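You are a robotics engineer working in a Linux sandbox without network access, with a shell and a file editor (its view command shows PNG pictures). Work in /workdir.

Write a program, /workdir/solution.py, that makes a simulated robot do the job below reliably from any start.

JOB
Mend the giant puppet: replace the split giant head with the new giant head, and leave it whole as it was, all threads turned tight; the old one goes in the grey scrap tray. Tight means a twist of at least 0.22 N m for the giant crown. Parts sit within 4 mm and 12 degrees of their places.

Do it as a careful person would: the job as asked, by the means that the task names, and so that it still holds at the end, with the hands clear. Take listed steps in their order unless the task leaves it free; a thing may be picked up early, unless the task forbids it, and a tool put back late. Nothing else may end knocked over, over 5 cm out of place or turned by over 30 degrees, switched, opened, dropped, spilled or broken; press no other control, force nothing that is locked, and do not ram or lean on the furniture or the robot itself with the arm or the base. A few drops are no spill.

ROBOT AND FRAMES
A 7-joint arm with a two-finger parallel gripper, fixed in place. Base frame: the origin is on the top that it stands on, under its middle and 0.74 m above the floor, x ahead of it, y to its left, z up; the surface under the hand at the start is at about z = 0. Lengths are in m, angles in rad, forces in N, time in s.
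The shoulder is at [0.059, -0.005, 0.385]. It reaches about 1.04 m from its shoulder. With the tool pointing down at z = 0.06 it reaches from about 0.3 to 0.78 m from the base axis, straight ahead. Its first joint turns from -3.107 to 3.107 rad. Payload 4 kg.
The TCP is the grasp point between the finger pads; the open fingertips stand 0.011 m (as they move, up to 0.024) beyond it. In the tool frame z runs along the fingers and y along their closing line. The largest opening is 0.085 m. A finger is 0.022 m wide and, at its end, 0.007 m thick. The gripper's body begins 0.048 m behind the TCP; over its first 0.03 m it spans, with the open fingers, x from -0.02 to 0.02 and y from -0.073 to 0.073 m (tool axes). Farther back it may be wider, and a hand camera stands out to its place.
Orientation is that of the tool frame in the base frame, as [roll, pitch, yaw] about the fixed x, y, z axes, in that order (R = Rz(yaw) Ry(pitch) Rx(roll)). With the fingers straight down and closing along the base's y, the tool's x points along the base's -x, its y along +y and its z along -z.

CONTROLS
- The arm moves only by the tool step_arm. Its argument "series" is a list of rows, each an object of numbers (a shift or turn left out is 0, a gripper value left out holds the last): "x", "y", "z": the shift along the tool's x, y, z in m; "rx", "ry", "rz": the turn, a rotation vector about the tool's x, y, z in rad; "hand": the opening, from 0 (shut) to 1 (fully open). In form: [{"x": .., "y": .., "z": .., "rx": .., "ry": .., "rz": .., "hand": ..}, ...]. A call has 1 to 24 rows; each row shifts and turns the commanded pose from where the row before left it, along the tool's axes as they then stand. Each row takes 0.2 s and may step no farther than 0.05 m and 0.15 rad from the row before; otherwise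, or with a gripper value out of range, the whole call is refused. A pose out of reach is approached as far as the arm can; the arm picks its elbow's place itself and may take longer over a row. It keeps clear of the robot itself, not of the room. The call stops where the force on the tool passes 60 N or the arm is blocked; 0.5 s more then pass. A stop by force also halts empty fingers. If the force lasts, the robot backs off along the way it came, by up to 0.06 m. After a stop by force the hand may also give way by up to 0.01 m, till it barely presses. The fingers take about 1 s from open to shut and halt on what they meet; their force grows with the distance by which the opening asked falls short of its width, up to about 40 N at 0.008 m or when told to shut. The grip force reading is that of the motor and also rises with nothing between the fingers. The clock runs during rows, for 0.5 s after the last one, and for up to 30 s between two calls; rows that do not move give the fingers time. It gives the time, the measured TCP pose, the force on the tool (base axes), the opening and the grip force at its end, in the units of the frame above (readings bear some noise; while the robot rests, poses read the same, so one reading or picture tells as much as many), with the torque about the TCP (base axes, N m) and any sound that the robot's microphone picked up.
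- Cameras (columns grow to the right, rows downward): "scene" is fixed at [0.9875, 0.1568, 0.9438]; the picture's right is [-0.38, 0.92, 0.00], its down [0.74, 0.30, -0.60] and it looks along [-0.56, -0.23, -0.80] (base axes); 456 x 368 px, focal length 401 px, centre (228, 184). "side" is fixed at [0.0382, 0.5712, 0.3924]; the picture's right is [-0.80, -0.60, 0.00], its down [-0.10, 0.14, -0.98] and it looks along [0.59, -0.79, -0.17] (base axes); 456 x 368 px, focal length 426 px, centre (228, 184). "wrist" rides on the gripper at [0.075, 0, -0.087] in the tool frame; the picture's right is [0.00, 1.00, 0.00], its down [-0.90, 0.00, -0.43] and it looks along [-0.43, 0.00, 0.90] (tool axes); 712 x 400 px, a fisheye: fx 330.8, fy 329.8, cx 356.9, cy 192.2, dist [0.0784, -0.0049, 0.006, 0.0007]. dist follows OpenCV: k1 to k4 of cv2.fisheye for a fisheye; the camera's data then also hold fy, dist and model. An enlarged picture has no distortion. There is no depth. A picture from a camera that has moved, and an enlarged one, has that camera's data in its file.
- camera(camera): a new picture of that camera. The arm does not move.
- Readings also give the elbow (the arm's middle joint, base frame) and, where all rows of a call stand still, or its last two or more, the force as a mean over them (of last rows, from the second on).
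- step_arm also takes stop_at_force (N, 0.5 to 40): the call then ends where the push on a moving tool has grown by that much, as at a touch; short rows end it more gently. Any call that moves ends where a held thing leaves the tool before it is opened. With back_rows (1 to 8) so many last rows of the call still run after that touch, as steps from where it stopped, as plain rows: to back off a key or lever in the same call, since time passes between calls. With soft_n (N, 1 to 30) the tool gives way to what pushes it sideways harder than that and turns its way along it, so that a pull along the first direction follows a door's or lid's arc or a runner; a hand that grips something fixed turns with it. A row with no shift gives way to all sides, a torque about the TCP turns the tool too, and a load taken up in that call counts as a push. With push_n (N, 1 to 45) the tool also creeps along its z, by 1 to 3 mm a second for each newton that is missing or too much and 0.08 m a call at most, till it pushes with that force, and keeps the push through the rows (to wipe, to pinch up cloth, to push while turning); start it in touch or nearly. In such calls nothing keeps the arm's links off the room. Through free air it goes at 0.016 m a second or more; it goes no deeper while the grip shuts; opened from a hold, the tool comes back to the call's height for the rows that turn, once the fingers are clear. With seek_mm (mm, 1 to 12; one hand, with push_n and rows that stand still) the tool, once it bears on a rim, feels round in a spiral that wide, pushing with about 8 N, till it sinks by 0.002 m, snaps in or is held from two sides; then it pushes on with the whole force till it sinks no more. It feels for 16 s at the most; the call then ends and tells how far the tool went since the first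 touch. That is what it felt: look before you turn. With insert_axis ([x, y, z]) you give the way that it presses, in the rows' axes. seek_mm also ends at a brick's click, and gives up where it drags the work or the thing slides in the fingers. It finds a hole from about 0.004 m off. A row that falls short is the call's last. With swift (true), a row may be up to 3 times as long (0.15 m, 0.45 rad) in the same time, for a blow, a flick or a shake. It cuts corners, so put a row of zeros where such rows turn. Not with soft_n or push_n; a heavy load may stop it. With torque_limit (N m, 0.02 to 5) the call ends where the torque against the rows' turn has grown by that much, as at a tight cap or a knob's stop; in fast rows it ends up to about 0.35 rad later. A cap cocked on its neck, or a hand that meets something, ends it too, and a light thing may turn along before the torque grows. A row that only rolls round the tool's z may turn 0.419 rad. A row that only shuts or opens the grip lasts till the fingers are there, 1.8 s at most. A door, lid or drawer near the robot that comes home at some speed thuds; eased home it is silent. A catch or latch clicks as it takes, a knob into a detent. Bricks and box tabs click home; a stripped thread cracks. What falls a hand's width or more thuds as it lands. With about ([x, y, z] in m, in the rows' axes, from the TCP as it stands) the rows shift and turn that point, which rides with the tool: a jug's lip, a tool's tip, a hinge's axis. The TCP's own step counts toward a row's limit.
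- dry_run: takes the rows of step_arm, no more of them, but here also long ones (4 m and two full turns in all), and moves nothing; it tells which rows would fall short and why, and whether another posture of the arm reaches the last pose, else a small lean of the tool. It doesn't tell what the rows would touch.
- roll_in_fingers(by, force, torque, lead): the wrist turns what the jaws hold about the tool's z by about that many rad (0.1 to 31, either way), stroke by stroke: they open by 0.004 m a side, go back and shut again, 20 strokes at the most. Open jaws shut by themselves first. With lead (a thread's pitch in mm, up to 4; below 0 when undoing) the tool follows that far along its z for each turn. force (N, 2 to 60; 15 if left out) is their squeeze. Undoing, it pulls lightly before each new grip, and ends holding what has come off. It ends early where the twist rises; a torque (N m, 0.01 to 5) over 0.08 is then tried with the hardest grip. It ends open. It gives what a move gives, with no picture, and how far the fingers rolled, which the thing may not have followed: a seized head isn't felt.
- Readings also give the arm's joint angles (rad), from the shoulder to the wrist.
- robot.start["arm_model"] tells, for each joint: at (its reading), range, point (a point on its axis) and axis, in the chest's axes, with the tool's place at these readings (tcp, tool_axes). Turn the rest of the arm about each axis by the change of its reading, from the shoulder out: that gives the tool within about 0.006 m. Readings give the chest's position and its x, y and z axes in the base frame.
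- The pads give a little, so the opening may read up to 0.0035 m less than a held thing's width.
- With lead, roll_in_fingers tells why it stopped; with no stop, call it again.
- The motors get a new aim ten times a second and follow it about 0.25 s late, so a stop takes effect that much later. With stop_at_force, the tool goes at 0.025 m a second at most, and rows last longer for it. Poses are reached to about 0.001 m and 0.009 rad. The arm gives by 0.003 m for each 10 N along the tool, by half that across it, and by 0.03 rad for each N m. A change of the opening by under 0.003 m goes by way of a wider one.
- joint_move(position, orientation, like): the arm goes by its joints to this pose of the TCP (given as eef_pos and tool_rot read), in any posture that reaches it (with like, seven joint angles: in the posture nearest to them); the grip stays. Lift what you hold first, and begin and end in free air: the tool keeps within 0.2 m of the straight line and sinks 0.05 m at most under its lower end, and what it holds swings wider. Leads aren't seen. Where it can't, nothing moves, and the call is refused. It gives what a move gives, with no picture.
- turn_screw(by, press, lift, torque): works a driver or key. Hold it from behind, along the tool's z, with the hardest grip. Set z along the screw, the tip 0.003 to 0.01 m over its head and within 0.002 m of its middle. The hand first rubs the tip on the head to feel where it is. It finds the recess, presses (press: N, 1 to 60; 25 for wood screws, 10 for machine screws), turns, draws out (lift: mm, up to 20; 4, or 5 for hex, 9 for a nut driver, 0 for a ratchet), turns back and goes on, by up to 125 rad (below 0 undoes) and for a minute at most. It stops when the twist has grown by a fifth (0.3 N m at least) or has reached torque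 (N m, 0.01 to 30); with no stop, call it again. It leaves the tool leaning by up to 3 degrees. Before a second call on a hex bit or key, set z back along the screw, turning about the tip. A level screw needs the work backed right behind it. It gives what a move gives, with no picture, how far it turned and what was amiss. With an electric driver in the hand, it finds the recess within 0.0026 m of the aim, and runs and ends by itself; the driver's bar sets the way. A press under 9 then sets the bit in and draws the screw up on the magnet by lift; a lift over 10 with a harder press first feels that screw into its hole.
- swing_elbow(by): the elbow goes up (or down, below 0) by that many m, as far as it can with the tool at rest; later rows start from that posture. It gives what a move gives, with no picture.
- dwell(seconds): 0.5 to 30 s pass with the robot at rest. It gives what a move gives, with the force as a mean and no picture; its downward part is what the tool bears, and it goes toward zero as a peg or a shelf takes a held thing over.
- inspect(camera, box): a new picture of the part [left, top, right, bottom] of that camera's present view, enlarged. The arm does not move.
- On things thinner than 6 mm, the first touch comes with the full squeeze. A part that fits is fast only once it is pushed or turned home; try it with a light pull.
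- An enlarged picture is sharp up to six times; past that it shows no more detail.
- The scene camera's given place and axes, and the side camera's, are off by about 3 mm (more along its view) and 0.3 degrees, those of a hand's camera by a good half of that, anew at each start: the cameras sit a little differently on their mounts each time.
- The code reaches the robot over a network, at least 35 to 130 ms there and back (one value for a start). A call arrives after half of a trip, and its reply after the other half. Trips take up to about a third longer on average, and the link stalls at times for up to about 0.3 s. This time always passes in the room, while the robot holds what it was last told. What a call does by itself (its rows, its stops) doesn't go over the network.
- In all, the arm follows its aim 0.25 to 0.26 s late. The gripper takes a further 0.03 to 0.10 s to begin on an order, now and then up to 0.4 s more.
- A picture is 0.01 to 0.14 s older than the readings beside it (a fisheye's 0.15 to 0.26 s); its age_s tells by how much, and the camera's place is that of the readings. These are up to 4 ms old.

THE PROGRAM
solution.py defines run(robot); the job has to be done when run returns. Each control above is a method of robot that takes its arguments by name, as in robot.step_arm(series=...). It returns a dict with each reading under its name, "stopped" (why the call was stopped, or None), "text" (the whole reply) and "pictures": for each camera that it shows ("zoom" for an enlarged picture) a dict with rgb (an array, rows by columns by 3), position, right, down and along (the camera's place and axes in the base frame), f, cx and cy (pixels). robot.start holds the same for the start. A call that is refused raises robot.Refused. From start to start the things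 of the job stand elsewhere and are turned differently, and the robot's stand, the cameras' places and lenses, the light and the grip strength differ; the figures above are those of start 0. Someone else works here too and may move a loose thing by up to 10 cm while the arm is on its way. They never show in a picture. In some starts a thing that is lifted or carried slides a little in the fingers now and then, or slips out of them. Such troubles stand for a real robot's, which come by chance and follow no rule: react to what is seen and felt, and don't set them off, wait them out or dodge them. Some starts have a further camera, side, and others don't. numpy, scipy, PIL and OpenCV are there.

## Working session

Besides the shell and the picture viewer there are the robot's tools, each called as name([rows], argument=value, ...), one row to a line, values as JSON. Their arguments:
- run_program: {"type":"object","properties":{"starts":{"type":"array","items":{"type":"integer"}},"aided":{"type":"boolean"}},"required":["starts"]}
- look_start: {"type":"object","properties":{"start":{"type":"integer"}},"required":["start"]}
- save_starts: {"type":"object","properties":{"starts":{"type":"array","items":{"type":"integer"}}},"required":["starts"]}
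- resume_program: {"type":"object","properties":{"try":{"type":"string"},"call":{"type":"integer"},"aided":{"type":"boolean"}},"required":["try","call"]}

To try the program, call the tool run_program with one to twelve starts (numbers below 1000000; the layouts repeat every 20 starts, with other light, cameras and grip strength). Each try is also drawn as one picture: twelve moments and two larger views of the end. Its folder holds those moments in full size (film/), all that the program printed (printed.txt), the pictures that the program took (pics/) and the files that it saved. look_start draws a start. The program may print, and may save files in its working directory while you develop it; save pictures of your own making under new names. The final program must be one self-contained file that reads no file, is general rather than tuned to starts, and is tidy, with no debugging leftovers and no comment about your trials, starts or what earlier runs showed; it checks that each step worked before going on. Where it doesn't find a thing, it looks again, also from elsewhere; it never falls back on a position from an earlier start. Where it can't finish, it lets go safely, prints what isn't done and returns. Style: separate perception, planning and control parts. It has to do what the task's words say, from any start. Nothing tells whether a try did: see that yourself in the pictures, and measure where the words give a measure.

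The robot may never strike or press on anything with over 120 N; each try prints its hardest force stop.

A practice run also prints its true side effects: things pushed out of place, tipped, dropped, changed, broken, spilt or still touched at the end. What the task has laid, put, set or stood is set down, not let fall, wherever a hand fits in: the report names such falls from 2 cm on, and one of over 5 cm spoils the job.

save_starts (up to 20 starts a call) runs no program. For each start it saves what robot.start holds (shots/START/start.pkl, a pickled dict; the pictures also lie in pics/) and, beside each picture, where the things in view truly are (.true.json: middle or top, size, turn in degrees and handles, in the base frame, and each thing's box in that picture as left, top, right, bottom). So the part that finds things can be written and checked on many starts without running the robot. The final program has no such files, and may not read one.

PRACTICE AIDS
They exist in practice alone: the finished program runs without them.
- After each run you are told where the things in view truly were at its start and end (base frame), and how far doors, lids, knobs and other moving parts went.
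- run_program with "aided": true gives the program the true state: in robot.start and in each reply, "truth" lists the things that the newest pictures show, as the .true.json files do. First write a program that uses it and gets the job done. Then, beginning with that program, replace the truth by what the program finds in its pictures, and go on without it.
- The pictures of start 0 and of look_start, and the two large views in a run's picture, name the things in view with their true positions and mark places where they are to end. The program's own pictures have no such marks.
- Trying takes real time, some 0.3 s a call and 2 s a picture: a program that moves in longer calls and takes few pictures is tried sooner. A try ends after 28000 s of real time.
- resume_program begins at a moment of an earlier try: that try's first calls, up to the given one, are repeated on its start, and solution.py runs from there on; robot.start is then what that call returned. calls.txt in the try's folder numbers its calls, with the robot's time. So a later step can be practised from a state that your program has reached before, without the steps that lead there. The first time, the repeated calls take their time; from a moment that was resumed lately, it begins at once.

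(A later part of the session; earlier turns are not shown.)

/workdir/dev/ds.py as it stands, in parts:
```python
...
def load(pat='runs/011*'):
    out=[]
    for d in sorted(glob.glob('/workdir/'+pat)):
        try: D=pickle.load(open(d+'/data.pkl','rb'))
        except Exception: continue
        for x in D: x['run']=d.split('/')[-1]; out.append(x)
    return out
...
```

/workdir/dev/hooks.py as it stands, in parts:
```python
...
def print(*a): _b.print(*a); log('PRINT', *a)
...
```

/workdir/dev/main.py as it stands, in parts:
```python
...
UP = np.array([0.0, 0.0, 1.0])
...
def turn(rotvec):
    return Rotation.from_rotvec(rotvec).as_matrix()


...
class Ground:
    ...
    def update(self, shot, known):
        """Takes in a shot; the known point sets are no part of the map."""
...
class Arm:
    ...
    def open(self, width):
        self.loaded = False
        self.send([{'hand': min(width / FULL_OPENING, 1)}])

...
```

View /workdir/runs/024_start59/film.png

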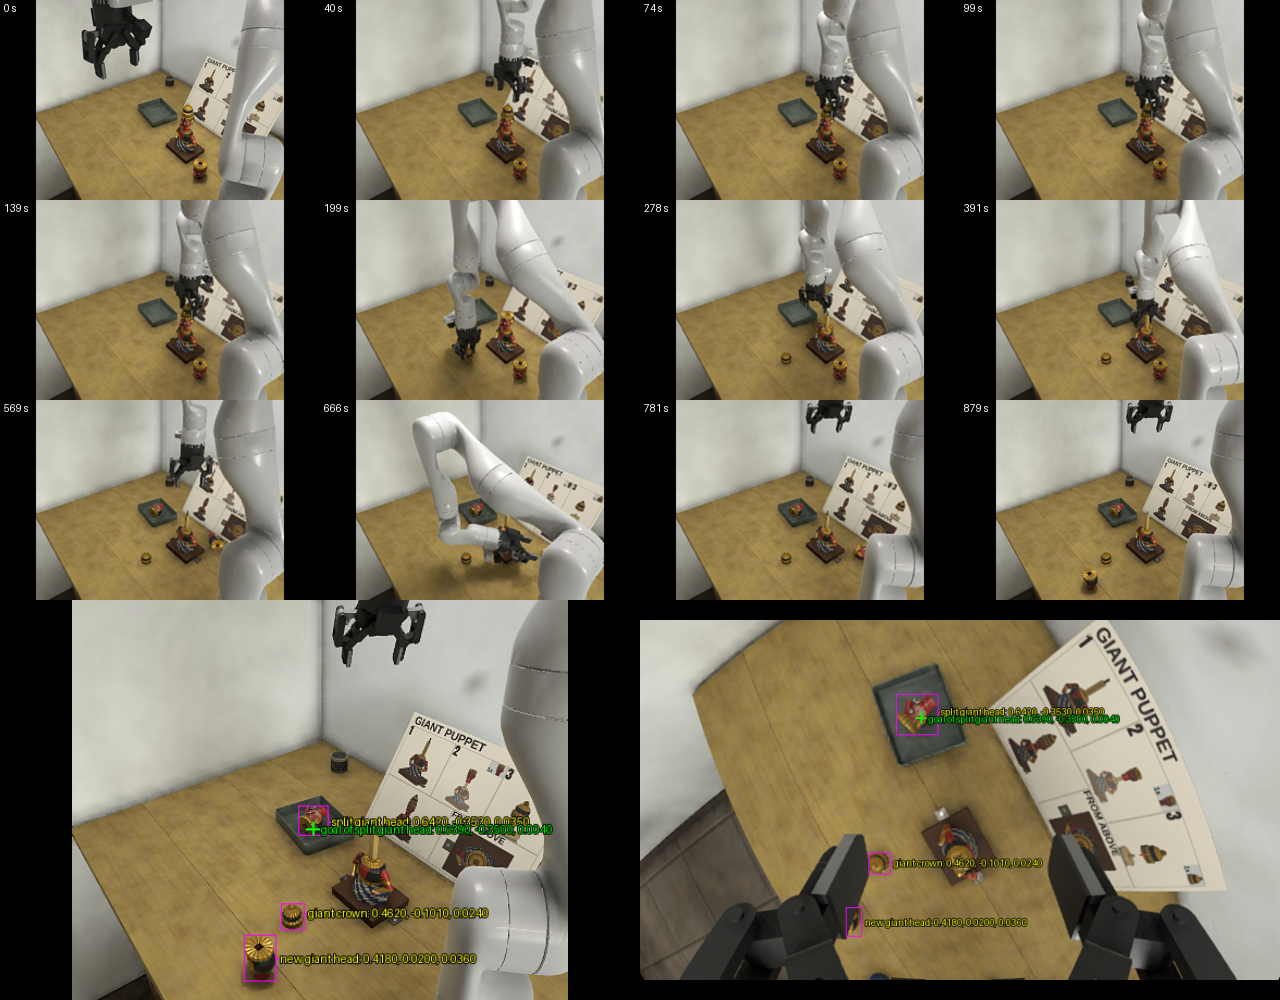

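```bash
cd /workdir; sed -n '/DEVDROP new head \[ 386/,$p' runs/024_start59/log.txt | cut -c1-260; ls runs/024_start59/film
```

```text
DEVDROP new head [ 386.8 -252.6  202.2]
      #457 [0.3867, -0.2527, 0.2622] F [-0.4, -0.2, -0.3] T 0.04 w 0.068 heard: thud, thud
PRINT Trying again: dev drop.
 > recover(new head) #458 t=722
   - look_on_post(new head) False pose None q 0.94 0.76 cpu 1.1
   > overview(split head,new head) #465 t=736
     - observe(split head) True [ 644.3 -389.9   33.8] tilt 94 err [ 2.  -0.7 -0.1] truetilt 94 q 0.83 1.00 cpu 5.0
     - observe(new head) True [ 209.7 -317.    15.5] tilt 77 err [-0.1  0.8 -1.6] truetilt 77 q 0.95 0.97 cpu 4.9
   < overview(split head,new head)  [ 644.3 -389.9   33.8] tilt 94 err [ 2.  -0.7 -0.1] truetilt 94 [ 209.7 -317.    15.5] tilt 77 err [-0.1  0.8 -1.6] truetilt 77  cpu 16.6
 < recover(new head)  [ 209.7 -317.    15.5] tilt 77 err [-0.1  0.8 -1.6] truetilt 77  cpu 17.7
 > mount_new_head() #474 t=754
   > overview(new head) #474 t=754
     - observe(new head) True [ 209.4 -316.9   15.5] tilt 77 err [-0.4  0.9 -1.5] truetilt 77 q 0.94 0.97 cpu 5.2
   < overview(new head)  [ 209.4 -316.9   15.5] tilt 77 err [-0.4  0.9 -1.5] truetilt 77  cpu 14.1
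   > grasp(new head) #480 t=770
     - choose(new head) None [ 209.4 -316.9   15.5] tilt 77 err [-0.4  0.9 -1.5] truetilt 77  cpu 0.3
     - choose(new head) twist -2.14 lean 0.45 open 0.078 -> [  60.1 -338.     0. ] tilt 0.00 [ 209.4 -316.9   15.5] tilt 77 err [-0.4  0.9 -1.5] truetilt 77  cpu 3.4
     - observe(new head) True [ 209.2 -317.6   18.4] tilt 78 err [-0.4  0.2  0.8] truetilt 77 q 0.95 0.98 cpu 4.5
     - choose(new head) None [ 209.2 -317.6   18.4] tilt 78 err [-0.4  0.2  0.8] truetilt 77  cpu 0.2
     - choose(new head) twist -2.14 lean 0.45 open 0.078 -> [  60.1 -338.     0. ] tilt 0.00 [ 209.2 -317.6   18.4] tilt 78 err [-0.4  0.2  0.8] truetilt 77  cpu 3.4
   < grasp(new head)  [ 209.2 -317.6   18.4] tilt 78 err [-0.4  0.2  0.8] truetilt 77  cpu 14.4
   > lift(new head) #499 t=810
     - check_hold(new head)  [ 209.2 -316.5   29.8] tilt 77 err [ 0.5 -0.3  1.5] truetilt 77 q 0.94 0.98 cpu 1.9
   < lift(new head)  [ 209.2 -316.5   29.8] tilt 77 err [ 0.5 -0.3  1.5] truetilt 77  cpu 1.9
    #510 [0.0674, -0.3376, 0.0907] F [0.2, -0.2, -0.4] T -0.01 w 0.0497 the wrist leant on something, up to 50 N | hardest press of base, trunk or arm so far: 38 N | stops so far: 1 | stopped in row 4: the arm was blocked 
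PRINT Trying again: the arm was stopped: stopped in row 4: the arm was blocked (hand on something outside); the commanded pose is now the measured one.
 > recover(new head) #510 t=828
    #511 [0.0662, -0.334, 0.1093] F [-0.2, 0.8, 0.2] T -0.03 w 0.0497 the wrist leant on something, up to 43 N | hardest press of base, trunk or arm so far: 38 N | stops so far: 2 | stopped in row 4: the arm was blocked 
   > set_aside(new head) #511 t=830
     - place(new head) -> [  60.2 -338.     0. ] tilt 0.00 [  65.8 -332.9   40.7] tilt 2 err [-0.6 -0.2  0.8] truetilt 2 dyaw -1  cpu 0.1
      #513 [0.0657, -0.335, 0.108] F [-0.6, 0.4, 0.1] T 0.03 w 0.0497 the wrist leant on something, up to 62 N | hardest press of base, trunk or arm so far: 61 N | stops so far: 3 | stopped in row 3: the arm was blocked 
PRINT Trying again: the arm was stopped: stopped in row 3: the arm was blocked (hand on something outside); the commanded pose is now the measured one.
 > recover(new head) #513 t=831
    #514 [0.0663, -0.335, 0.1291] F [0.0, 0.2, -0.4] T 0.01 w 0.0497 the wrist leant on something, up to 11 N | hardest press of base, trunk or arm so far: 61 N | stops so far: 3
   > set_aside(new head) #514 t=832
     - place(new head) -> [  60.2 -338.     0. ] tilt 0.00 [  66.1 -334.4   60.5] tilt 2 err [-0.4 -0.4  0.7] truetilt 2 dyaw -1  cpu 0.1
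      #516 [0.0662, -0.335, 0.1276] F [0.3, 0.1, -0.8] T -0.01 w 0.0497 the wrist leant on something, up to 61 N | hardest press of base, trunk or arm so far: 61 N | stops so far: 4 | stopped in row 3: the arm was blocked 
PRINT Trying again: the arm was stopped: stopped in row 3: the arm was blocked (hand on something outside); the commanded pose is now the measured one.
 > recover(new head) #516 t=834
    #517 [0.0652, -0.335, 0.149] F [-1.0, -0.7, 0.3] T -0.01 w 0.0497 the wrist leant on something, up to 26 N | hardest press of base, trunk or arm so far: 61 N | stops so far: 4
   > set_aside(new head) #517 t=835
     - place(new head) -> [  60.2 -338.     0. ] tilt 0.00 [  65.3 -334.5   80.4] tilt 2 err [-0.3 -0.5  0.6] truetilt 2 dyaw -1  cpu 0.1
      #519 [0.0646, -0.3359, 0.148] F [-0.4, 0.5, 0.3] T -0.02 w 0.0497 the wrist leant on something, up to 61 N | hardest press of base, trunk or arm so far: 61 N | stops so far: 5 | stopped in row 3: the arm was blocked 
PRINT Trying again: the arm was stopped: stopped in row 3: the arm was blocked (hand on something outside); the commanded pose is now the measured one.
 > recover(new head) #519 t=836
    #520 [0.0646, -0.3359, 0.1677] F [-0.9, 0.1, -0.2] T 0.03 w 0.0497 the wrist leant on something, up to 16 N | hardest press of base, trunk or arm so far: 61 N | stops so far: 5
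   > set_aside(new head) #520 t=838
     - place(new head) -> [  60.2 -338.     0. ] tilt 0.00 [  64.7 -335.8   99.1] tilt 3 err [-0.9 -0.6  1.3] truetilt 3 dyaw -1  cpu 0.1
      #522 [0.0648, -0.3362, 0.1674] F [-0.2, -0.1, 0.1] T 0.02 w 0.0497 the wrist leant on something, up to 59 N | hardest press of base, trunk or arm so far: 61 N | stops so far: 6 | stopped in row 3: the arm was blocked 
PRINT Trying again: the arm was stopped: stopped in row 3: the arm was blocked (hand on something outside); the commanded pose is now the measured one.
 > recover(new head) #522 t=839
    #523 [0.0647, -0.3364, 0.1867] F [-0.6, -0.6, -1.4] T -0.02 w 0.0497 the wrist leant on something, up to 23 N | hardest press of base, trunk or arm so far: 61 N | stops so far: 6
   > set_aside(new head) #523 t=841
     - place(new head) -> [418.   20.2   0. ] tilt 0.00 [  65.2 -336.6  118.1] tilt 3 err [-0.6 -1.2 -0.7] truetilt 3 dyaw -2  cpu 0.1
      #525 [0.1365, -0.3294, 0.2931] F [0.0, -0.4, -0.4] T 0.0 w 0.0497 the wrist leant on something, up to 25 N | hardest press of base, trunk or arm so far: 61 N | stops so far: 6
      #526 [0.2201, -0.3033, 0.3389] F [0.0, -0.4, -0.9] T -0.01 w 0.0497 hardest press of base, trunk or arm so far: 61 N | stops so far: 6
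      #527 [0.2952, -0.2552, 0.3286] F [-0.4, 0.2, -0.3] T 0.03 w 0.0497 hardest press of base, trunk or arm so far: 61 N | stops so far: 6
      #528 [0.3582, -0.1881, 0.2285] F [-0.5, -0.2, -0.3] T -0.01 w 0.0497 hardest press of base, trunk or arm so far: 61 N | stops so far: 6
      #529 [0.4012, -0.1086, 0.1416] F [0.1, 0.3, 0.1] T 0.02 w 0.0497 hardest press of base, trunk or arm so far: 61 N | stops so far: 6
      #530 [0.4206, -0.0188, 0.0874] F [-0.3, 0.7, -1.0] T -0.01 w 0.0497 hardest press of base, trunk or arm so far: 61 N | stops so far: 6
      #531 [0.4217, 0.0184, 0.0886] F [1.0, 0.3, -0.8] T 0.02 w 0.0497 hardest press of base, trunk or arm so far: 61 N | stops so far: 6
     > lower(new head) #531 t=855
          #532 [0.4217, 0.0183, 0.0887] F [0.3, 0.1, -0.1] T -0.03 w 0.0497 hardest press of base, trunk or arm so far: 61 N | stops so far: 6
       - check_hold(new head)  [420.7  19.4  19.3] tilt 1 err [ 1.5 -1.  -0.7] truetilt 1 dyaw -1 q 0.90 0.98 cpu 1.9
        #535 [0.4201, 0.0201, 0.0854] F [-0.8, 0.2, -0.5] T -0.01 w 0.0497 hardest press of base, trunk or arm so far: 61 N | stops so far: 6
        #536 [0.4184, 0.0186, 0.0693] F [-0.5, -0.2, 1.1] T 0.01 w 0.0497 hardest press of base, trunk or arm so far: 61 N | stops so far: 6 | stopped in row 11: TOUCH
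          #537 [0.4174, 0.0176, 0.0694] F [0.1, 0.2, 0.1] T 0.0 w 0.0497 hardest press of base, trunk or arm so far: 61 N | stops so far: 6
       - check_hold(new head)  [415.9  19.    0. ] tilt 0 err [ 2.  -1.3  0. ] truetilt 0 dyaw -1 q 0.91 0.96 cpu 1.8
        #540 [0.4175, 0.018, 0.0693] F [-0.4, 0.2, 0.7] T -0.01 w 0.0781 hardest press of base, trunk or arm so far: 61 N | stops so far: 6
        #541 [0.4687, -0.0085, 0.1123] F [-0.9, 0.1, -0.2] T 0.03 w 0.0781 hardest press of base, trunk or arm so far: 61 N | stops so far: 6
     < lower(new head)  [415.9  19.    0. ] tilt 0 err [ 2.  -1.3  0. ] truetilt 0 dyaw -1  cpu 3.7
   < set_aside(new head)  [415.9  19.    0. ] tilt 0 err [ 2.  -1.3  0. ] truetilt 0 dyaw -1  cpu 4.0
 < recover(new head)  [415.9  19.    0. ] tilt 0 err [ 2.  -1.3  0. ] truetilt 0 dyaw -1  cpu 4.0
  #542 [0.479, -0.0485, 0.1681] F [1.0, 0.2, -1.2] T 0.01 w 0.0781 hardest press of base, trunk or arm so far: 61 N | stops so far: 6
  #543 [0.4861, -0.1034, 0.2361] F [0.6, -0.1, 0.1] T 0.03 w 0.0781 hardest press of base, trunk or arm so far: 61 N | stops so far: 6
  #544 [0.4848, -0.1567, 0.3035] F [0.1, -0.2, -1.0] T 0.01 w 0.0781 hardest press of base, trunk or arm so far: 61 N | stops so far: 6
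  #545 [0.4836, -0.2143, 0.3699] F [-0.1, 0.3, -0.1] T 0.0 w 0.0781 hardest press of base, trunk or arm so far: 61 N | stops so far: 6
  #546 [0.4666, -0.2709, 0.4385] F [0.3, -0.1, 0.0] T 0.01 w 0.0781 hardest press of base, trunk or arm so far: 61 N | stops so far: 6
  #547 [0.4568, -0.3081, 0.481] F [0.8, -0.1, -0.9] T 0.01 w 0.0781 hardest press of base, trunk or arm so far: 61 N | stops so far: 6
 > screw_on_crown() #547 t=877
  #548 [0.4568, -0.3081, 0.4809] F [0.9, 0.3, 0.7] T 0.02 w 0.0781 hardest press of base, trunk or arm so far: 61 N | stops so far: 6
  #549 [0.4568, -0.3079, 0.48] F [-0.6, 0.4, 0.7] T 0.02 w 0.0781 hardest press of base, trunk or arm so far: 61 N | stops so far: 6
PRINT Not done: mounting the new head (the arm was stopped: stopped in row 3: the arm was blocked (hand on something outside); the commanded pose is now the measured one); screwing the crown on (the new head is not on).
END clock 879.4 calls 549 cpu 285.134371492 min elbow 0.4985 j3 1.318 offset [0.1 0.9 0.4]
00_0s.png
01_40s.png
02_74s.png
03_99s.png
04_139s.png
05_199s.png
06_278s.png
07_391s.png
08_569s.png
09_666s.png
10_781s.png
11_879s.png
```

```bash
cd /workdir; sed -n '/DEVDROP split head/,/> mount_new/p' runs/024_start55/log.txt | cut -c1-220; echo; sed -n '/DEVDROP new head/,$p' runs/024_start43/log.txt | cut -c1-220
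```

```text
DEVDROP split head [ 193.4 -402.5  204.6]
      #192 [0.1943, -0.4023, 0.2639] F [1.5, 0.3, 0.6] T 0.0 w 0.068 heard: thud
PRINT Trying again: dev drop.
 > recover(split head) #193 t=262
   - look_on_post(split head) False pose None q 0.84 0.83 cpu 0.9
   > overview(new head,split head) #200 t=274
     - observe(new head) True [ 125.5 -237.1   -0.1] tilt 0 err [ 0.9  1.2 -0.1] truetilt 0 dyaw 0 q 0.97 0.97 cpu 4.7
     - observe(split head) True [  49.8 -452.1   23. ] tilt 89 err [-0.3  1.  -1.3] truetilt 89 q 0.84 0.97 cpu 4.9
   < overview(new head,split head)  [ 125.5 -237.1   -0.1] tilt 0 err [ 0.9  1.2 -0.1] truetilt 0 dyaw 0 [  49.8 -452.1   23. ] tilt 89 err [-0.3  1.  -1.3] truetilt 89  cpu 16.8
 < recover(split head)  [  49.8 -452.1   23. ] tilt 89 err [-0.3  1.  -1.3] truetilt 89  cpu 17.7
 > scrap_old_head() #209 t=292
   > overview(tray,split head) #209 t=292
     - observe(tray) True [ 387.  -593.2   -0.5] tilt 0 err [ 1.  -0.2] q 0.95 0.99 cpu 1.6
     - observe(split head) True [  49.8 -452.3   23.1] tilt 89 err [-0.4  0.7 -1.2] truetilt 89 q 0.85 0.97 cpu 5.2
   < overview(tray,split head)  [ 387.  -593.2   -0.5] tilt 0 err [ 1.  -0.2] [  49.8 -452.3   23.1] tilt 89 err [-0.4  0.7 -1.2] truetilt 89  cpu 15.3
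   > grasp(split head) #218 t=310
     - choose(split head) None [  49.8 -452.3   23.1] tilt 89 err [-0.4  0.7 -1.2] truetilt 89  cpu 0.1
     - choose(split head) None [  49.8 -452.3   23.1] tilt 89 err [-0.4  0.7 -1.2] truetilt 89  cpu 0.1
     - choose_drag(split head) None [  49.8 -452.3   23.1] tilt 89 err [-0.4  0.7 -1.2] truetilt 89  cpu 1.5
 > mount_new_head() #220 t=320

DEVDROP new head [ 144.2 -452.6  202.3]
PRINT Trying again: dev drop.
 > recover(new head) #276 t=414
   - look_on_post(new head) False pose None q 0.63 0.78 cpu 2.6
   > overview(split head,new head) #283 t=425
     - observe(split head) True [ 260.6 -681.4    3.8] tilt 0 err [ 0.2  1.5 -0.2] truetilt 0 dyaw 0 q 0.84 1.00 cpu 5.1
     - observe(new head) False [ 176.3 -507.8    0. ] tilt 0 err [  51.9  -43.7 -177. ] truetilt 45 q 0.51 0.52 cpu 7.1
     - observe(new head) False [ 176.  -507.6    0. ] tilt 0 err [  51.5  -43.5 -177. ] truetilt 45 q 0.81 0.42 cpu 7.6
 > screw_on_crown() #357 t=599
PRINT Not done: mounting the new head (the new head is nowhere to be seen); screwing the crown on (the new head is not on).
END clock 601.7 calls 359 cpu 172.531820076 min elbow 0.4839 j3 1.356 offset [ 0.7  0.4 -2.4]
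```

View /workdir/runs/024_start43/film.png

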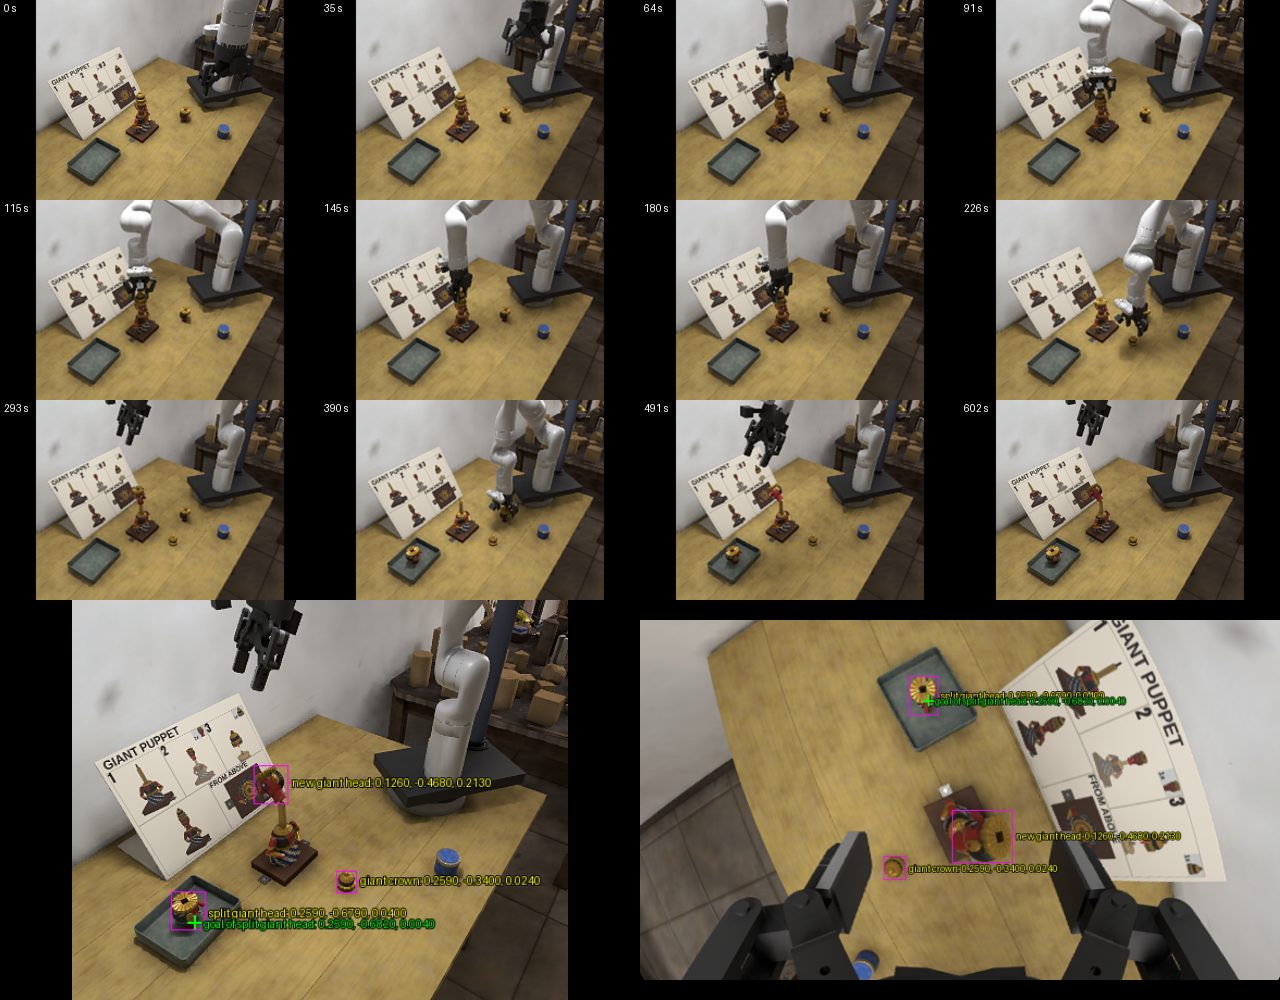

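View /workdir/runs/024_start55/film.png

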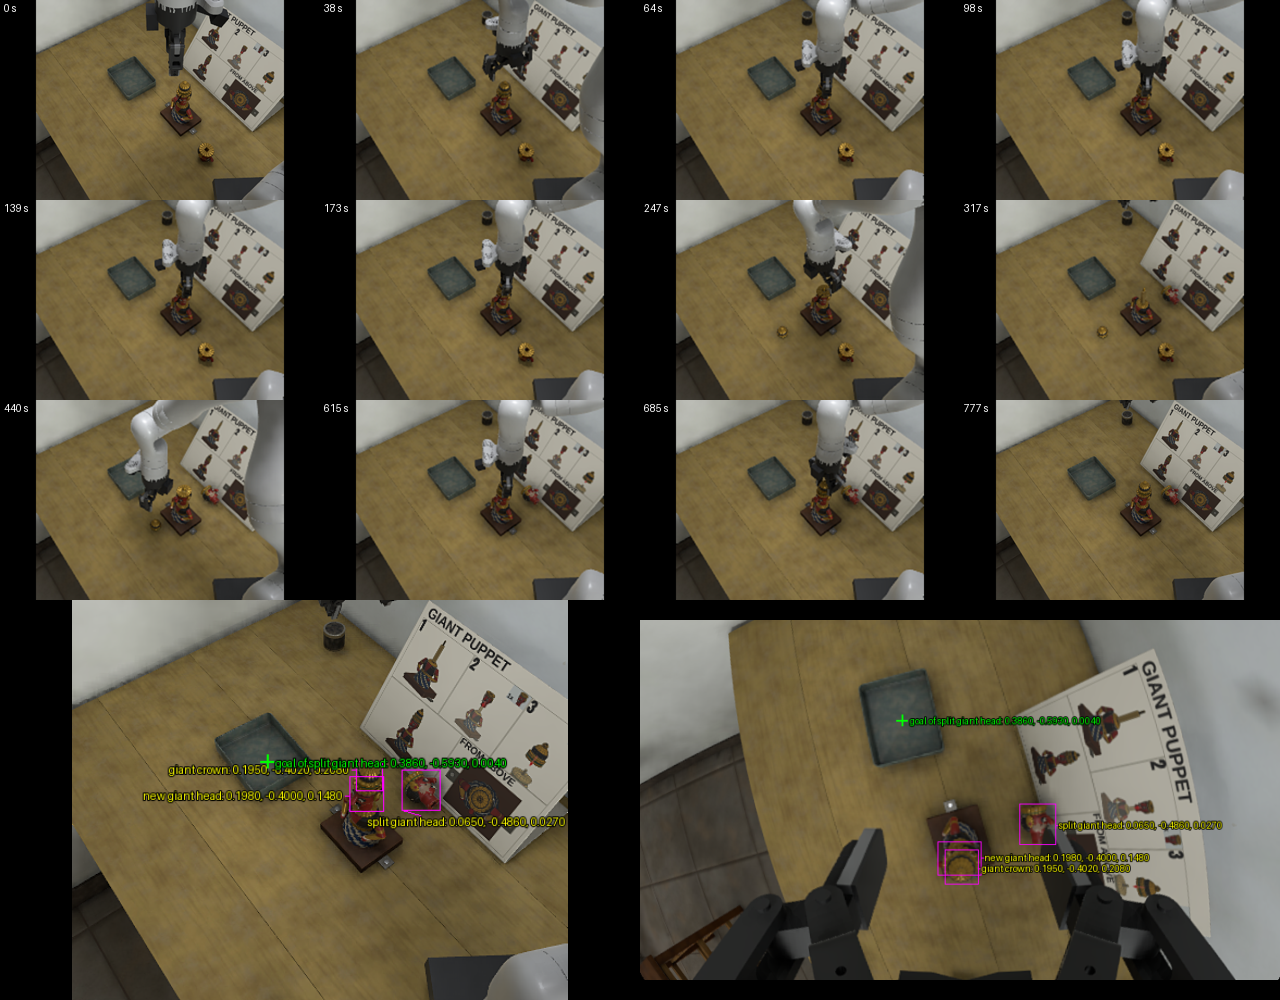

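```bash
cd /workdir/dev; cat > g1.py <<'EOF'
import sys, pickle, numpy as np, cv2
from main import *
def show(run):
    g = np.load(f'../runs/{run}/ground.npy'); D = pickle.load(open(f'../runs/{run}/data.pkl','rb'))
    im = cv2.applyColorMap((np.nan_to_num(g)/0.3*255).astype(np.uint8), cv2.COLORMAP_JET); im[np.isnan(g)] = 128
    im = cv2.resize(im, None, fx=2, fy=2, interpolation=cv2.INTER_NEAREST)
    px = lambda p: (int((p[1]+0.9)/0.0025), int((p[0]+0.3)/0.0025))
    T = {}
    for d in D: T.update(d['truth'])
    for k, t in T.items():
        c = t.get('centre') or t.get('top'); print(run, k, t)
        if 'size' in t and len(t['size']) == 3:
            R = turn(np.radians(t['yaw'])*UP); s = np.array(t['size'])/2
            cv2.polylines(im, [np.array([px(c + R@(s*q)) for q in [(1,1,0),(1,-1,0),(-1,-1,0),(-1,1,0)]])], True, (255,255,255), 1)
    cv2.circle(im, px((0,0)), 20, (0,0,0), 2)
    return im, D, px
im, D, px = show('024_start59')
d = [d for d in D if d['tag'].startswith('check_hold')][-1]
print(d['p'], d['R'])
im2, D2, _ = show('024_start55')
cv2.circle(im, px((0.067,-0.338)), 4, (255,0,255), -1)
cv2.imwrite('m.png', np.hstack([im, im2]))
EOF
python g1.py
```

```text
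024_start59 new giant head {'name': 'new giant head', 'centre': [0.418, 0.02, 0.036], 'size': [0.052, 0.068, 0.072], 'yaw': 87.0, 'tilt': 0, 'foot_top_z': [0.0, 0.072]}
024_start59 giant crown {'name': 'giant crown', 'centre': [0.462, -0.101, 0.024], 'size': [0.044, 0.044, 0.048], 'yaw': -147.0, 'tilt': 0, 'foot_top_z': [0.0, 0.048]}
024_start59 split giant head {'name': 'split giant head', 'centre': [0.642, -0.353, 0.035], 'size': [0.052, 0.068, 0.072], 'yaw': 2.0, 'tilt': 94, 'foot_top_z': [-0.01, 0.079]}
024_start59 grey scrap tray top {'name': 'grey scrap tray', 'top': [0.639, -0.35, 0.004], 'size': [0.156, 0.126], 'yaw': 162.0}
024_start59 giant leaflet {'name': 'giant leaflet', 'centre': [0.343, -0.519, 0.133], 'size': [0.42, 0.193, 0.265], 'yaw': 171.0, 'tilt': 0, 'foot_top_z': [0.0, 0.265]}
024_start59 grey scrap tray {'name': 'grey scrap tray', 'centre': [0.639, -0.35, 0.018], 'size': [0.17, 0.14, 0.035], 'yaw': 162.0, 'tilt': 0, 'foot_top_z': [0.0, 0.035]}
024_start59 blue paint tin {'name': 'blue paint tin', 'centre': [0.241, 0.096, 0.025], 'size': [0.054, 0.054, 0.05], 'yaw': 175.0, 'tilt': 0, 'foot_top_z': [0.0, 0.05]}
024_start59 black paint tin {'name': 'black paint tin', 'centre': [0.792, -0.623, 0.025], 'size': [0.054, 0.054, 0.05], 'yaw': 171.0, 'tilt': 0, 'foot_top_z': [0.0, 0.05]}
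[0.4174 0.0176 0.0694] [[ 0.53038394 -0.49871828 -0.68554573]
 [-0.31505089 -0.8666962   0.38675656]
 [-0.78704245  0.01085233 -0.61680338]]
024_start55 new giant head {'name': 'new giant head', 'centre': [0.198, -0.4, 0.148], 'size': [0.052, 0.068, 0.072], 'yaw': 126.0, 'tilt': 0, 'foot_top_z': [0.112, 0.184]}
024_start55 giant crown {'name': 'giant crown', 'centre': [0.195, -0.402, 0.208], 'size': [0.044, 0.044, 0.048], 'yaw': -87.0, 'tilt': 0, 'foot_top_z': [0.184, 0.232]}
024_start55 split giant head {'name': 'split giant head', 'centre': [0.065, -0.486, 0.027], 'size': [0.052, 0.068, 0.072], 'yaw': -148.0, 'tilt': 89, 'foot_top_z': [-0.013, 0.068]}
024_start55 grey scrap tray top {'name': 'grey scrap tray', 'top': [0.386, -0.593, 0.004], 'size': [0.156, 0.126], 'yaw': 123.0}
024_start55 giant leaflet {'name': 'giant leaflet', 'centre': [-0.024, -0.559, 0.133], 'size': [0.42, 0.193, 0.265], 'yaw': 126.0, 'tilt': 0, 'foot_top_z': [0.0, 0.265]}
024_start55 grey scrap tray {'name': 'grey scrap tray', 'centre': [0.386, -0.593, 0.018], 'size': [0.17, 0.14, 0.035], 'yaw': 123.0, 'tilt': 0, 'foot_top_z': [0.0, 0.035]}
024_start55 blue paint tin {'name': 'blue paint tin', 'centre': [0.338, -0.053, 0.025], 'size': [0.054, 0.054, 0.05], 'yaw': 130.0, 'tilt': 0, 'foot_top_z': [0.0, 0.05]}
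```

View /workdir/dev/m.png

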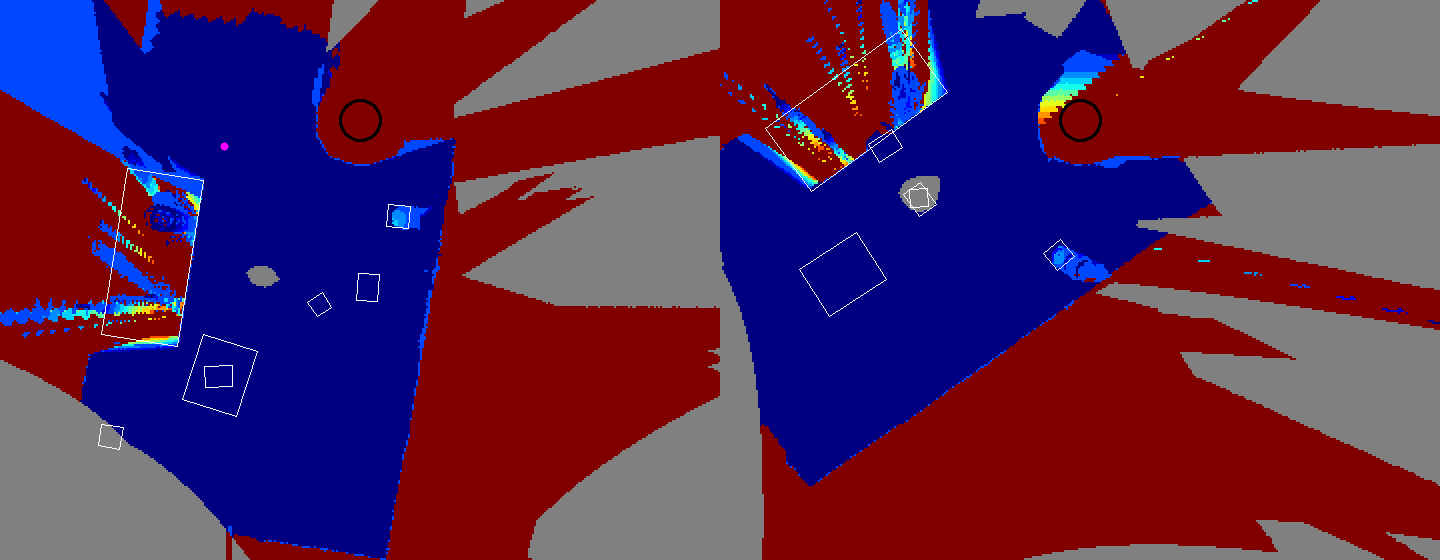

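```bash
cd /workdir/dev; cat > g2.py <<'EOF'
import glob, json, numpy as np, pickle
from main import *
for s in sorted(glob.glob('../shots/*'), key=lambda s:int(s.split('/')[-1])):
    T = {}
    for f in glob.glob(s+'/**/*.true.json', recursive=True):
        j = json.load(open(f)); 
        for t in (j if isinstance(j, list) else j.get('things', j)): T[t['name']+('top' if 'top' in t else '')] = t
    if 'giant leaflet' in T and 'giant crown' in T:
        l, c = T['giant leaflet'], T['giant crown']
        R = turn(np.radians(c['yaw'])*UP)
        print(s, ((np.array(l['centre'])-c['centre'])@R).round(3), l['yaw']-c['yaw'], l['size'])
    else: print(s, list(T))
EOF
python g2.py | head -50; grep -l "slipped out" ../runs/0{18,19,20,21,23,24}_*/log.txt | wc -l; ls -d ../runs/0{18,19,20,21,23,24}_* | wc -l; grep -B3 "slipped out" ../runs/0{18,19,20,21,23,24}_*/log.txt | cut -c1-190
```

```text
../shots/0 ['new giant head', 'giant crown', 'split giant head', 'grey scrap traytop']
../shots/1 ['new giant head', 'giant crown', 'split giant head', 'grey scrap traytop', 'blue paint tin']
../shots/2 ['new giant head', 'giant crown', 'split giant head', 'grey scrap traytop', 'blue paint tin']
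../shots/3 [ 0.002  0.269 -0.075] 0.0 [0.42, 0.193, 0.265]
../shots/4 ['new giant head', 'giant crown', 'split giant head', 'grey scrap traytop']
../shots/5 ['new giant head', 'giant crown', 'split giant head', 'grey scrap traytop']
../shots/6 ['new giant head', 'giant crown', 'split giant head', 'grey scrap traytop']
../shots/7 ['new giant head', 'giant crown', 'split giant head', 'grey scrap traytop']
../shots/8 ['new giant head', 'giant crown', 'split giant head', 'grey scrap traytop']
../shots/9 [ 0.001  0.268 -0.075] 0.0 [0.42, 0.193, 0.265]
../shots/10 ['new giant head', 'giant crown', 'split giant head', 'grey scrap traytop', 'blue paint tin']
../shots/11 ['new giant head', 'giant crown', 'split giant head', 'grey scrap traytop']
../shots/12 ['new giant head', 'giant crown', 'split giant head', 'grey scrap traytop']
../shots/13 ['new giant head', 'giant crown', 'split giant head', 'grey scrap traytop']
../shots/14 ['new giant head', 'giant crown', 'split giant head', 'grey scrap traytop']
../shots/15 ['new giant head', 'giant crown', 'split giant head', 'grey scrap traytop']
../shots/16 ['new giant head', 'giant crown', 'split giant head', 'grey scrap traytop']
../shots/17 ['new giant head', 'giant crown', 'split giant head', 'grey scrap traytop']
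../shots/18 ['new giant head', 'giant crown', 'split giant head', 'grey scrap traytop']
../shots/19 [ 0.001  0.268 -0.075] 0.0 [0.42, 0.193, 0.265]
14
40
../runs/018_start19/log.txt-   < lift(new head)  [ 264.2 -179.9   11.4] tilt 0 err [0.  0.3 0.4] truetilt 0 dyaw 0  cpu 1.7
../runs/018_start19/log.txt-   > slide_down_post(new head) #231 t=345
../runs/018_start19/log.txt-      #232 [0.2891, -0.1948, 0.1337] F [0.9, -0.3, 0.6] T 0.02 w 0.0 stopped in row 7: the held thing left the tool
../runs/018_start19/log.txt:PRINT Trying again: it slipped out of the fingers.
--
../runs/018_start5/log.txt-     - place(crown) -> [ 380. -140.    0.] tilt 0.00 [ 492.2 -288.1  204.2] tilt 1 err [-1.2 -0.5 -0.9] truetilt 1  cpu 0.1
../runs/018_start5/log.txt-      #156 [0.4934, -0.2875, 0.2292] F [-0.3, -0.2, -0.4] T -0.01 w 0.043 out of reach, approached as far as the arm can: row 1
../runs/018_start5/log.txt-      #157 [0.3985, -0.1568, 0.0443] F [0.1, 0.7, 1.3] T 0.0 w 0.0002 stopped in row 24: the held thing left the tool
../runs/018_start5/log.txt:PRINT Trying again: it slipped out of the fingers.
--
../runs/019_start20/log.txt-     - check_hold(split head)  [ 492.8 -146.7  204.5] tilt 0 err [-0.7 -0.4  0.4] truetilt 0 dyaw -0 q 0.84 0.84 cpu 1.0
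../runs/019_start20/log.txt-   < lift(split head)  [ 492.8 -146.7  204.5] tilt 0 err [-0.7 -0.4  0.4] truetilt 0 dyaw -0  cpu 1.0
../runs/019_start20/log.txt-DEVDROP split head [ 711.7 -190.3   53.7]
../runs/019_start20/log.txt:PRINT Trying again: it slipped out of the fingers.
--
../runs/019_start20/log.txt-   < lift(new head)  [431.1  17.7  11.5] tilt 1 err [-0.3  0.4 -0.4] truetilt 0 dyaw 0  cpu 1.0
../runs/019_start20/log.txt-   > slide_down_post(new head) #249 t=342
../runs/019_start20/log.txt-DEVDROP new head [453.4 -22.2  72.3]
../runs/019_start20/log.txt:PRINT Trying again: it slipped out of the fingers.
--
../runs/019_start21/log.txt-     - place(crown) -> [500. -60.   0.] tilt 0.00 [ 491.4 -217.8  204. ] tilt 1 err [-0.6 -0.2 -0. ] truetilt 0  cpu 0.1
../runs/019_start21/log.txt-DEVDROP crown [501.6 -94.   98.2]
../runs/019_start21/log.txt-      #150 [0.5029, -0.0944, 0.1237] F [0.3, 0.2, 0.7] T 0.02 w 0.0687 heard: thud
../runs/019_start21/log.txt:PRINT Trying again: it slipped out of the fingers.
--
../runs/019_start21/log.txt-     - check_hold(split head)  [ 492.5 -217.2  204.6] tilt 0 err [0.3 0.1 0.6] truetilt 0 dyaw -0 q 0.81 0.87 cpu 1.0
../runs/019_start21/log.txt-   < lift(split head)  [ 492.5 -217.2  204.6] tilt 0 err [0.3 0.1 0.6] truetilt 0 dyaw -0  cpu 1.0
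../runs/019_start21/log.txt-DEVDROP split head [ 599.  -229.    79.7]
../runs/019_start21/log.txt:PRINT Trying again: it slipped out of the fingers.
--
../runs/019_start22/log.txt-     - place(crown) -> [420. -60.   0.] tilt 0.00 [ 422.3 -216.3  204. ] tilt 0 err [-0.7 -0.5  1. ] truetilt 0  cpu 0.1
../runs/019_start22/log.txt-DEVDROP crown [ 429.  -149.7  214.9]
../runs/019_start22/log.txt-      #142 [0.429, -0.15, 0.2391] F [0.1, -0.7, 0.3] T 0.02 w 0.0686 heard: thud
../runs/019_start22/log.txt:PRINT Trying again: it slipped out of the fingers.
--
../runs/019_start22/log.txt-     - check_hold(split head)  [ 422.8 -217.3  202.4] tilt 0 err [0.4 0.  0.4] truetilt 0 dyaw -1 q 0.80 0.99 cpu 1.1
../runs/019_start22/log.txt-   < lift(split head)  [ 422.8 -217.3  202.4] tilt 0 err [0.4 0.  0.4] truetilt 0 dyaw -1  cpu 1.1
../runs/019_start22/log.txt-DEVDROP split head [ 531.7 -221.3   74.2]
../runs/019_start22/log.txt:PRINT Trying again: it slipped out of the fingers.
--
../runs/019_start22/log.txt-   > slide_down_post(new head) #321 t=458
../runs/019_start22/log.txt-DEVDROP new head [ 383.3 -189.9  216.3]
../runs/019_start22/log.txt-      #323 [0.3831, -0.1901, 0.2759] F [0.2, -0.8, 0.1] T -0.03 w 0.068 heard: thud, thud
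../runs/019_start22/log.txt:PRINT Trying again: it slipped out of the fingers.
--
../runs/019_start22/log.txt-   > set_on_stud(crown) #435 t=622
../runs/019_start22/log.txt-      #436 [0.4447, -0.1245, 0.1934] F [-1.0, 0.0, 0.3] T 0.03 w 0.038 heard: thud
../runs/019_start22/log.txt-      #437 [0.4445, -0.1309, 0.2117] F [-0.2, 0.4, 0.2] T -0.02 w 0.0 stopped in row 3: the held thing left the tool
../runs/019_start22/log.txt:PRINT Trying again: it slipped out of the fingers.
--
../runs/019_start23/log.txt-   > set_aside(crown) #148 t=198
../runs/019_start23/log.txt-     - place(crown) -> [ 260. -340.    0.] tilt 0.00 [ 145.3 -451.   203.4] tilt 1 err [ 0.2 -0.3 -0.6] truetilt 1  cpu 0.1
../runs/019_start23/log.txt-DEVDROP crown [ 239.2 -367.6   68.6]
../runs/019_start23/log.txt:PRINT Trying again: it slipped out of the fingers.
--
../runs/019_start23/log.txt-   < lift(split head)  [ 144.9 -452.4  204.2] tilt 0 err [0.3 0.2 1.2] truetilt 0 dyaw -0  cpu 1.0
../runs/019_start23/log.txt-DEVDROP split head [ 179.5 -536.   123.1]
../runs/019_start23/log.txt-    #200 [0.1796, -0.5353, 0.1835] F [-0.1, -0.2, 0.6] T 0.01 w 0.0679 heard: thud
../runs/019_start23/log.txt:PRINT Trying again: it slipped out of the fingers.
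--
../runs/019_start23/log.txt-   > slide_down_post(new head) #419 t=617
../runs/019_start23/log.txt-DEVDROP new head [ 148.3 -327.4   85.8]
../runs/019_start23/log.txt-      #421 [0.1473, -0.3286, 0.1474] F [-0.2, 0.0, -0.5] T -0.03 w 0.0691 heard: thud
../runs/019_start23/log.txt:PRINT Trying again: it slipped out of the fingers.
--
../runs/019_start25/log.txt-     - check_hold(split head)  [ 493.8 -288.4  203.3] tilt 1 err [0.5 0.4 1.3] truetilt 0 dyaw -0 q 0.86 0.61 cpu 1.0
../runs/019_start25/log.txt-   < lift(split head)  [ 493.8 -288.4  203.3] tilt 1 err [0.5 0.4 1.3] truetilt 0 dyaw -0  cpu 1.0
../runs/019_start25/log.txt-DEVDROP split head [ 729.6 -338.4   54.7]
../runs/019_start25/log.txt:PRINT Trying again: it slipped out of the fingers.
--
../runs/019_start25/log.txt-   > slide_down_post(new head) #306 t=421
../runs/019_start25/log.txt-DEVDROP new head [ 506.2 -268.9  215.5]
../runs/019_start25/log.txt-      #308 [0.5058, -0.2698, 0.2765] F [0.4, 0.6, 0.4] T 0.01 w 0.0681 heard: thud
../runs/019_start25/log.txt:PRINT Trying again: it slipped out of the fingers.
--
../runs/019_start26/log.txt-     - place(crown) -> [ 420. -180.    0.] tilt 0.00 [ 420.9 -359.2  204.8] tilt 0 err [-0.2 -0.3 -0.2] truetilt 0  cpu 0.1
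../runs/019_start26/log.txt-DEVDROP crown [ 424.9 -334.8  215.5]
../runs/019_start26/log.txt-      #143 [0.4256, -0.3347, 0.2408] F [-0.3, 0.3, 0.3] T 0.03 w 0.0682 heard: thud
../runs/019_start26/log.txt:PRINT Trying again: it slipped out of the fingers.
--
../runs/019_start26/log.txt-     - check_hold(split head)  [ 422.  -358.9  204.4] tilt 0 err [-0.2  0.5  0.3] truetilt 0 dyaw -1 q 0.81 0.83 cpu 1.1
../runs/019_start26/log.txt-   < lift(split head)  [ 422.  -358.9  204.4] tilt 0 err [-0.2  0.5  0.3] truetilt 0 dyaw -1  cpu 1.1
../runs/019_start26/log.txt-DEVDROP split head [ 621.5 -329.7   52.1]
../runs/019_start26/log.txt:PRINT Trying again: it slipped out of the fingers.
--
../runs/019_start27/log.txt-     - check_hold(split head)  [ 492.6 -359.1  205.4] tilt 1 err [ 0.2 -0.3  0.3] truetilt 0 dyaw -0 q 0.85 0.71 cpu 1.0
../runs/019_start27/log.txt-   < lift(split head)  [ 492.6 -359.1  205.4] tilt 1 err [ 0.2 -0.3  0.3] truetilt 0 dyaw -0  cpu 1.0
../runs/019_start27/log.txt-DEVDROP split head [ 607.9 -394.9   54.3]
../runs/019_start27/log.txt:PRINT Trying again: it slipped out of the fingers.
--
../runs/019_start27/log.txt-   > slide_down_post(new head) #289 t=413
../runs/019_start27/log.txt-DEVDROP new head [ 527.2 -290.3  153.1]
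../runs/019_start27/log.txt-      #291 [0.527, -0.2908, 0.213] F [0.4, 0.1, -0.6] T 0.03 w 0.0691 heard: thud
../runs/019_start27/log.txt:PRINT Trying again: it slipped out of the fingers.
--
../runs/019_start28/log.txt-   < lift(split head)  [ 144.2 -452.2  204. ] tilt 0 err [-0.3  0.3  0. ] truetilt 0 dyaw -0  cpu 1.0
../runs/019_start28/log.txt-DEVDROP split head [ 149.4 -459.5  215.2]
../runs/019_start28/log.txt-    #200 [0.151, -0.4594, 0.2758] F [-0.2, -0.3, -1.4] T -0.04 w 0.068 heard: thud
../runs/019_start28/log.txt:PRINT Trying again: it slipped out of the fingers.
--
../runs/019_start28/log.txt-   > slide_down_post(new head) #341 t=454
../runs/019_start28/log.txt-DEVDROP new head [ 124.8 -405.4  212.3]
../runs/019_start28/log.txt-      #344 [0.1258, -0.4049, 0.272] F [0.0, -0.5, -0.1] T 0.01 w 0.068 heard: thud
../runs/019_start28/log.txt:PRINT Trying again: it slipped out of the fingers.
--
../runs/019_start28/log.txt-   < lift(crown)  [ 259.9 -338.5    9.8] tilt 1 err [-1.2  0.8 -1.2] truetilt 0  cpu 1.4
../runs/019_start28/log.txt-   > set_on_stud(crown) #507 t=685
../runs/019_start28/log.txt-DEVDROP crown [ 171.5 -433.   215.8]
../runs/019_start28/log.txt:PRINT Trying again: it slipped out of the fingers.
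--
../runs/020_start30/log.txt-     - place(crown) -> [500. -60.   0.] tilt 0.00 [ 492.2 -218.   203. ] tilt 2 err [-0.5 -0.6 -1. ] truetilt 1  cpu 0.1
../runs/020_start30/log.txt-      #142 [0.4933, -0.2176, 0.2281] F [-0.2, 0.2, 0.1] T 0.05 w 0.0433 out of reach, approached as far as the arm can: row 1
../runs/020_start30/log.txt-      #143 [0.5028, -0.0902, 0.0947] F [-0.3, -0.3, -0.5] T -0.03 w 0.0 heard: thud | stopped in row 24: the held thing left the tool
../runs/020_start30/log.txt:PRINT Trying again: it slipped out of the fingers.
--
../runs/020_start30/log.txt-   < lift(crown)  [656.7  -0.6  35.4] tilt 102 err [-0.2 -0.9 -0.7] truetilt 104  cpu 1.3
../runs/020_start30/log.txt-    #351 [0.6546, -0.0263, 0.0397] F [0.6, -0.8, -0.6] T 0.03 w 0.0426 out of reach, approached as far as the arm can: row 1
../runs/020_start30/log.txt-    #355 [0.6211, 0.0097, 0.0524] F [-0.1, -1.1, -0.1] T -0.03 w 0.0003 stopped in row 8: the held thing left the tool
../runs/020_start30/log.txt:PRINT Trying again: it slipped out of the fingers.
--
../runs/020_start36/log.txt-   < lift(new head)  [ 200.2 -200.4   11.8] tilt 0 err [-0.2 -0.6 -0.2] truetilt 0 dyaw 0  cpu 1.9
../runs/020_start36/log.txt-   > slide_down_post(new head) #329 t=502
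../runs/020_start36/log.txt-      #330 [0.2078, -0.2022, 0.2057] F [0.2, 0.4, -0.2] T -0.01 w 0.0 stopped in row 10: the held thing left the tool
../runs/020_start36/log.txt:PRINT Trying again: it slipped out of the fingers.
--
../runs/020_start36/log.txt-     - check_hold(crown)  [455.2 -38.9  40.5] tilt 137 err [ 0.7  1.7 -5.1] truetilt 123 q 1.00 0.90 cpu 1.3
../runs/020_start36/log.txt-   < lift(crown)  [455.2 -38.9  40.5] tilt 137 err [ 0.7  1.7 -5.1] truetilt 123  cpu 1.3
../runs/020_start36/log.txt-    #736 [0.4581, 0.1405, 0.2594] F [0.2, -0.3, -0.2] T 0.0 w 0.0002 heard: thud | stopped in row 3: the held thing left the tool
../runs/020_start36/log.txt:PRINT Trying again: it slipped out of the fingers.
--
../runs/020_start37/log.txt-     - check_hold(new head)  [388.8 113.8  29.7] tilt 84 err [ 0.3 -0.2  0.1] truetilt 84 q 0.93 0.95 cpu 1.8
../runs/020_start37/log.txt-   < lift(new head)  [388.8 113.8  29.7] tilt 84 err [ 0.3 -0.2  0.1] truetilt 84  cpu 1.8
../runs/020_start37/log.txt-    #542 [0.4034, 0.0469, 0.0402] F [-0.3, 0.2, -0.4] T 0.02 w 0.0521 out of reach, approached as far as the arm can: row 1
../runs/020_start37/log.txt:PRINT Trying again: it slipped out of the fingers.
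--
../runs/020_start37/log.txt-     - check_hold(new head)  [422.6 110.3  30.4] tilt 84 err [-0.2 -0.2  0.2] truetilt 83 q 0.94 0.98 cpu 1.8
../runs/020_start37/log.txt-   < lift(new head)  [422.6 110.3  30.4] tilt 84 err [-0.2 -0.2  0.2] truetilt 83  cpu 1.8
../runs/020_start37/log.txt-    #591 [0.395, 0.0822, 0.0742] F [0.5, 0.0, 0.0] T -0.02 w 0.0001 stopped in row 6: the held thing left the tool
../runs/020_start37/log.txt:PRINT Trying again: it slipped out of the fingers.
--
../runs/020_start39/log.txt-   < lift(new head)  [  60.7 -340.1   12.2] tilt 1 err [-1.  -0.1  0.2] truetilt 0 dyaw 0  cpu 1.7
../runs/020_start39/log.txt-   > slide_down_post(new head) #320 t=479
../runs/020_start39/log.txt-      #321 [0.1593, -0.3497, 0.2343] F [-0.4, -0.2, 1.0] T -0.02 w 0.0 heard: thud | stopped in row 20: the held thing left the tool
../runs/020_start39/log.txt:PRINT Trying again: it slipped out of the fingers.
--
../runs/020_start39/log.txt-     - check_hold(new head)  [ 179.4 -268.8   29.3] tilt 82 err [-0.7  0.3 -0.1] truetilt 84 q 0.76 0.96 cpu 1.6
../runs/020_start39/log.txt-   < lift(new head)  [ 179.4 -268.8   29.3] tilt 82 err [-0.7  0.3 -0.1] truetilt 84  cpu 1.6
../runs/020_start39/log.txt-    #414 [0.228, -0.3131, 0.1003] F [0.2, -0.7, 0.0] T 0.02 w 0.0 stopped in row 4: the held thing left the tool
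../runs/020_start39/log.txt:PRINT Trying again: it slipped out of the fingers.
--
../runs/020_start39/log.txt-     - check_hold(crown)  [434.2 -77.4  40.5] tilt 137 err [ 1.3  1.4 -5.1] truetilt 123 q 0.98 0.91 cpu 1.1
../runs/020_start39/log.txt-   < lift(crown)  [434.2 -77.4  40.5] tilt 137 err [ 1.3  1.4 -5.1] truetilt 123  cpu 1.1
../runs/020_start39/log.txt-    #752 [0.4317, -0.0096, 0.1432] F [-0.5, 0.5, 0.1] T -0.02 w 0.0 stopped in row 12: the held thing left the tool
../runs/020_start39/log.txt:PRINT Trying again: it slipped out of the fingers.
```

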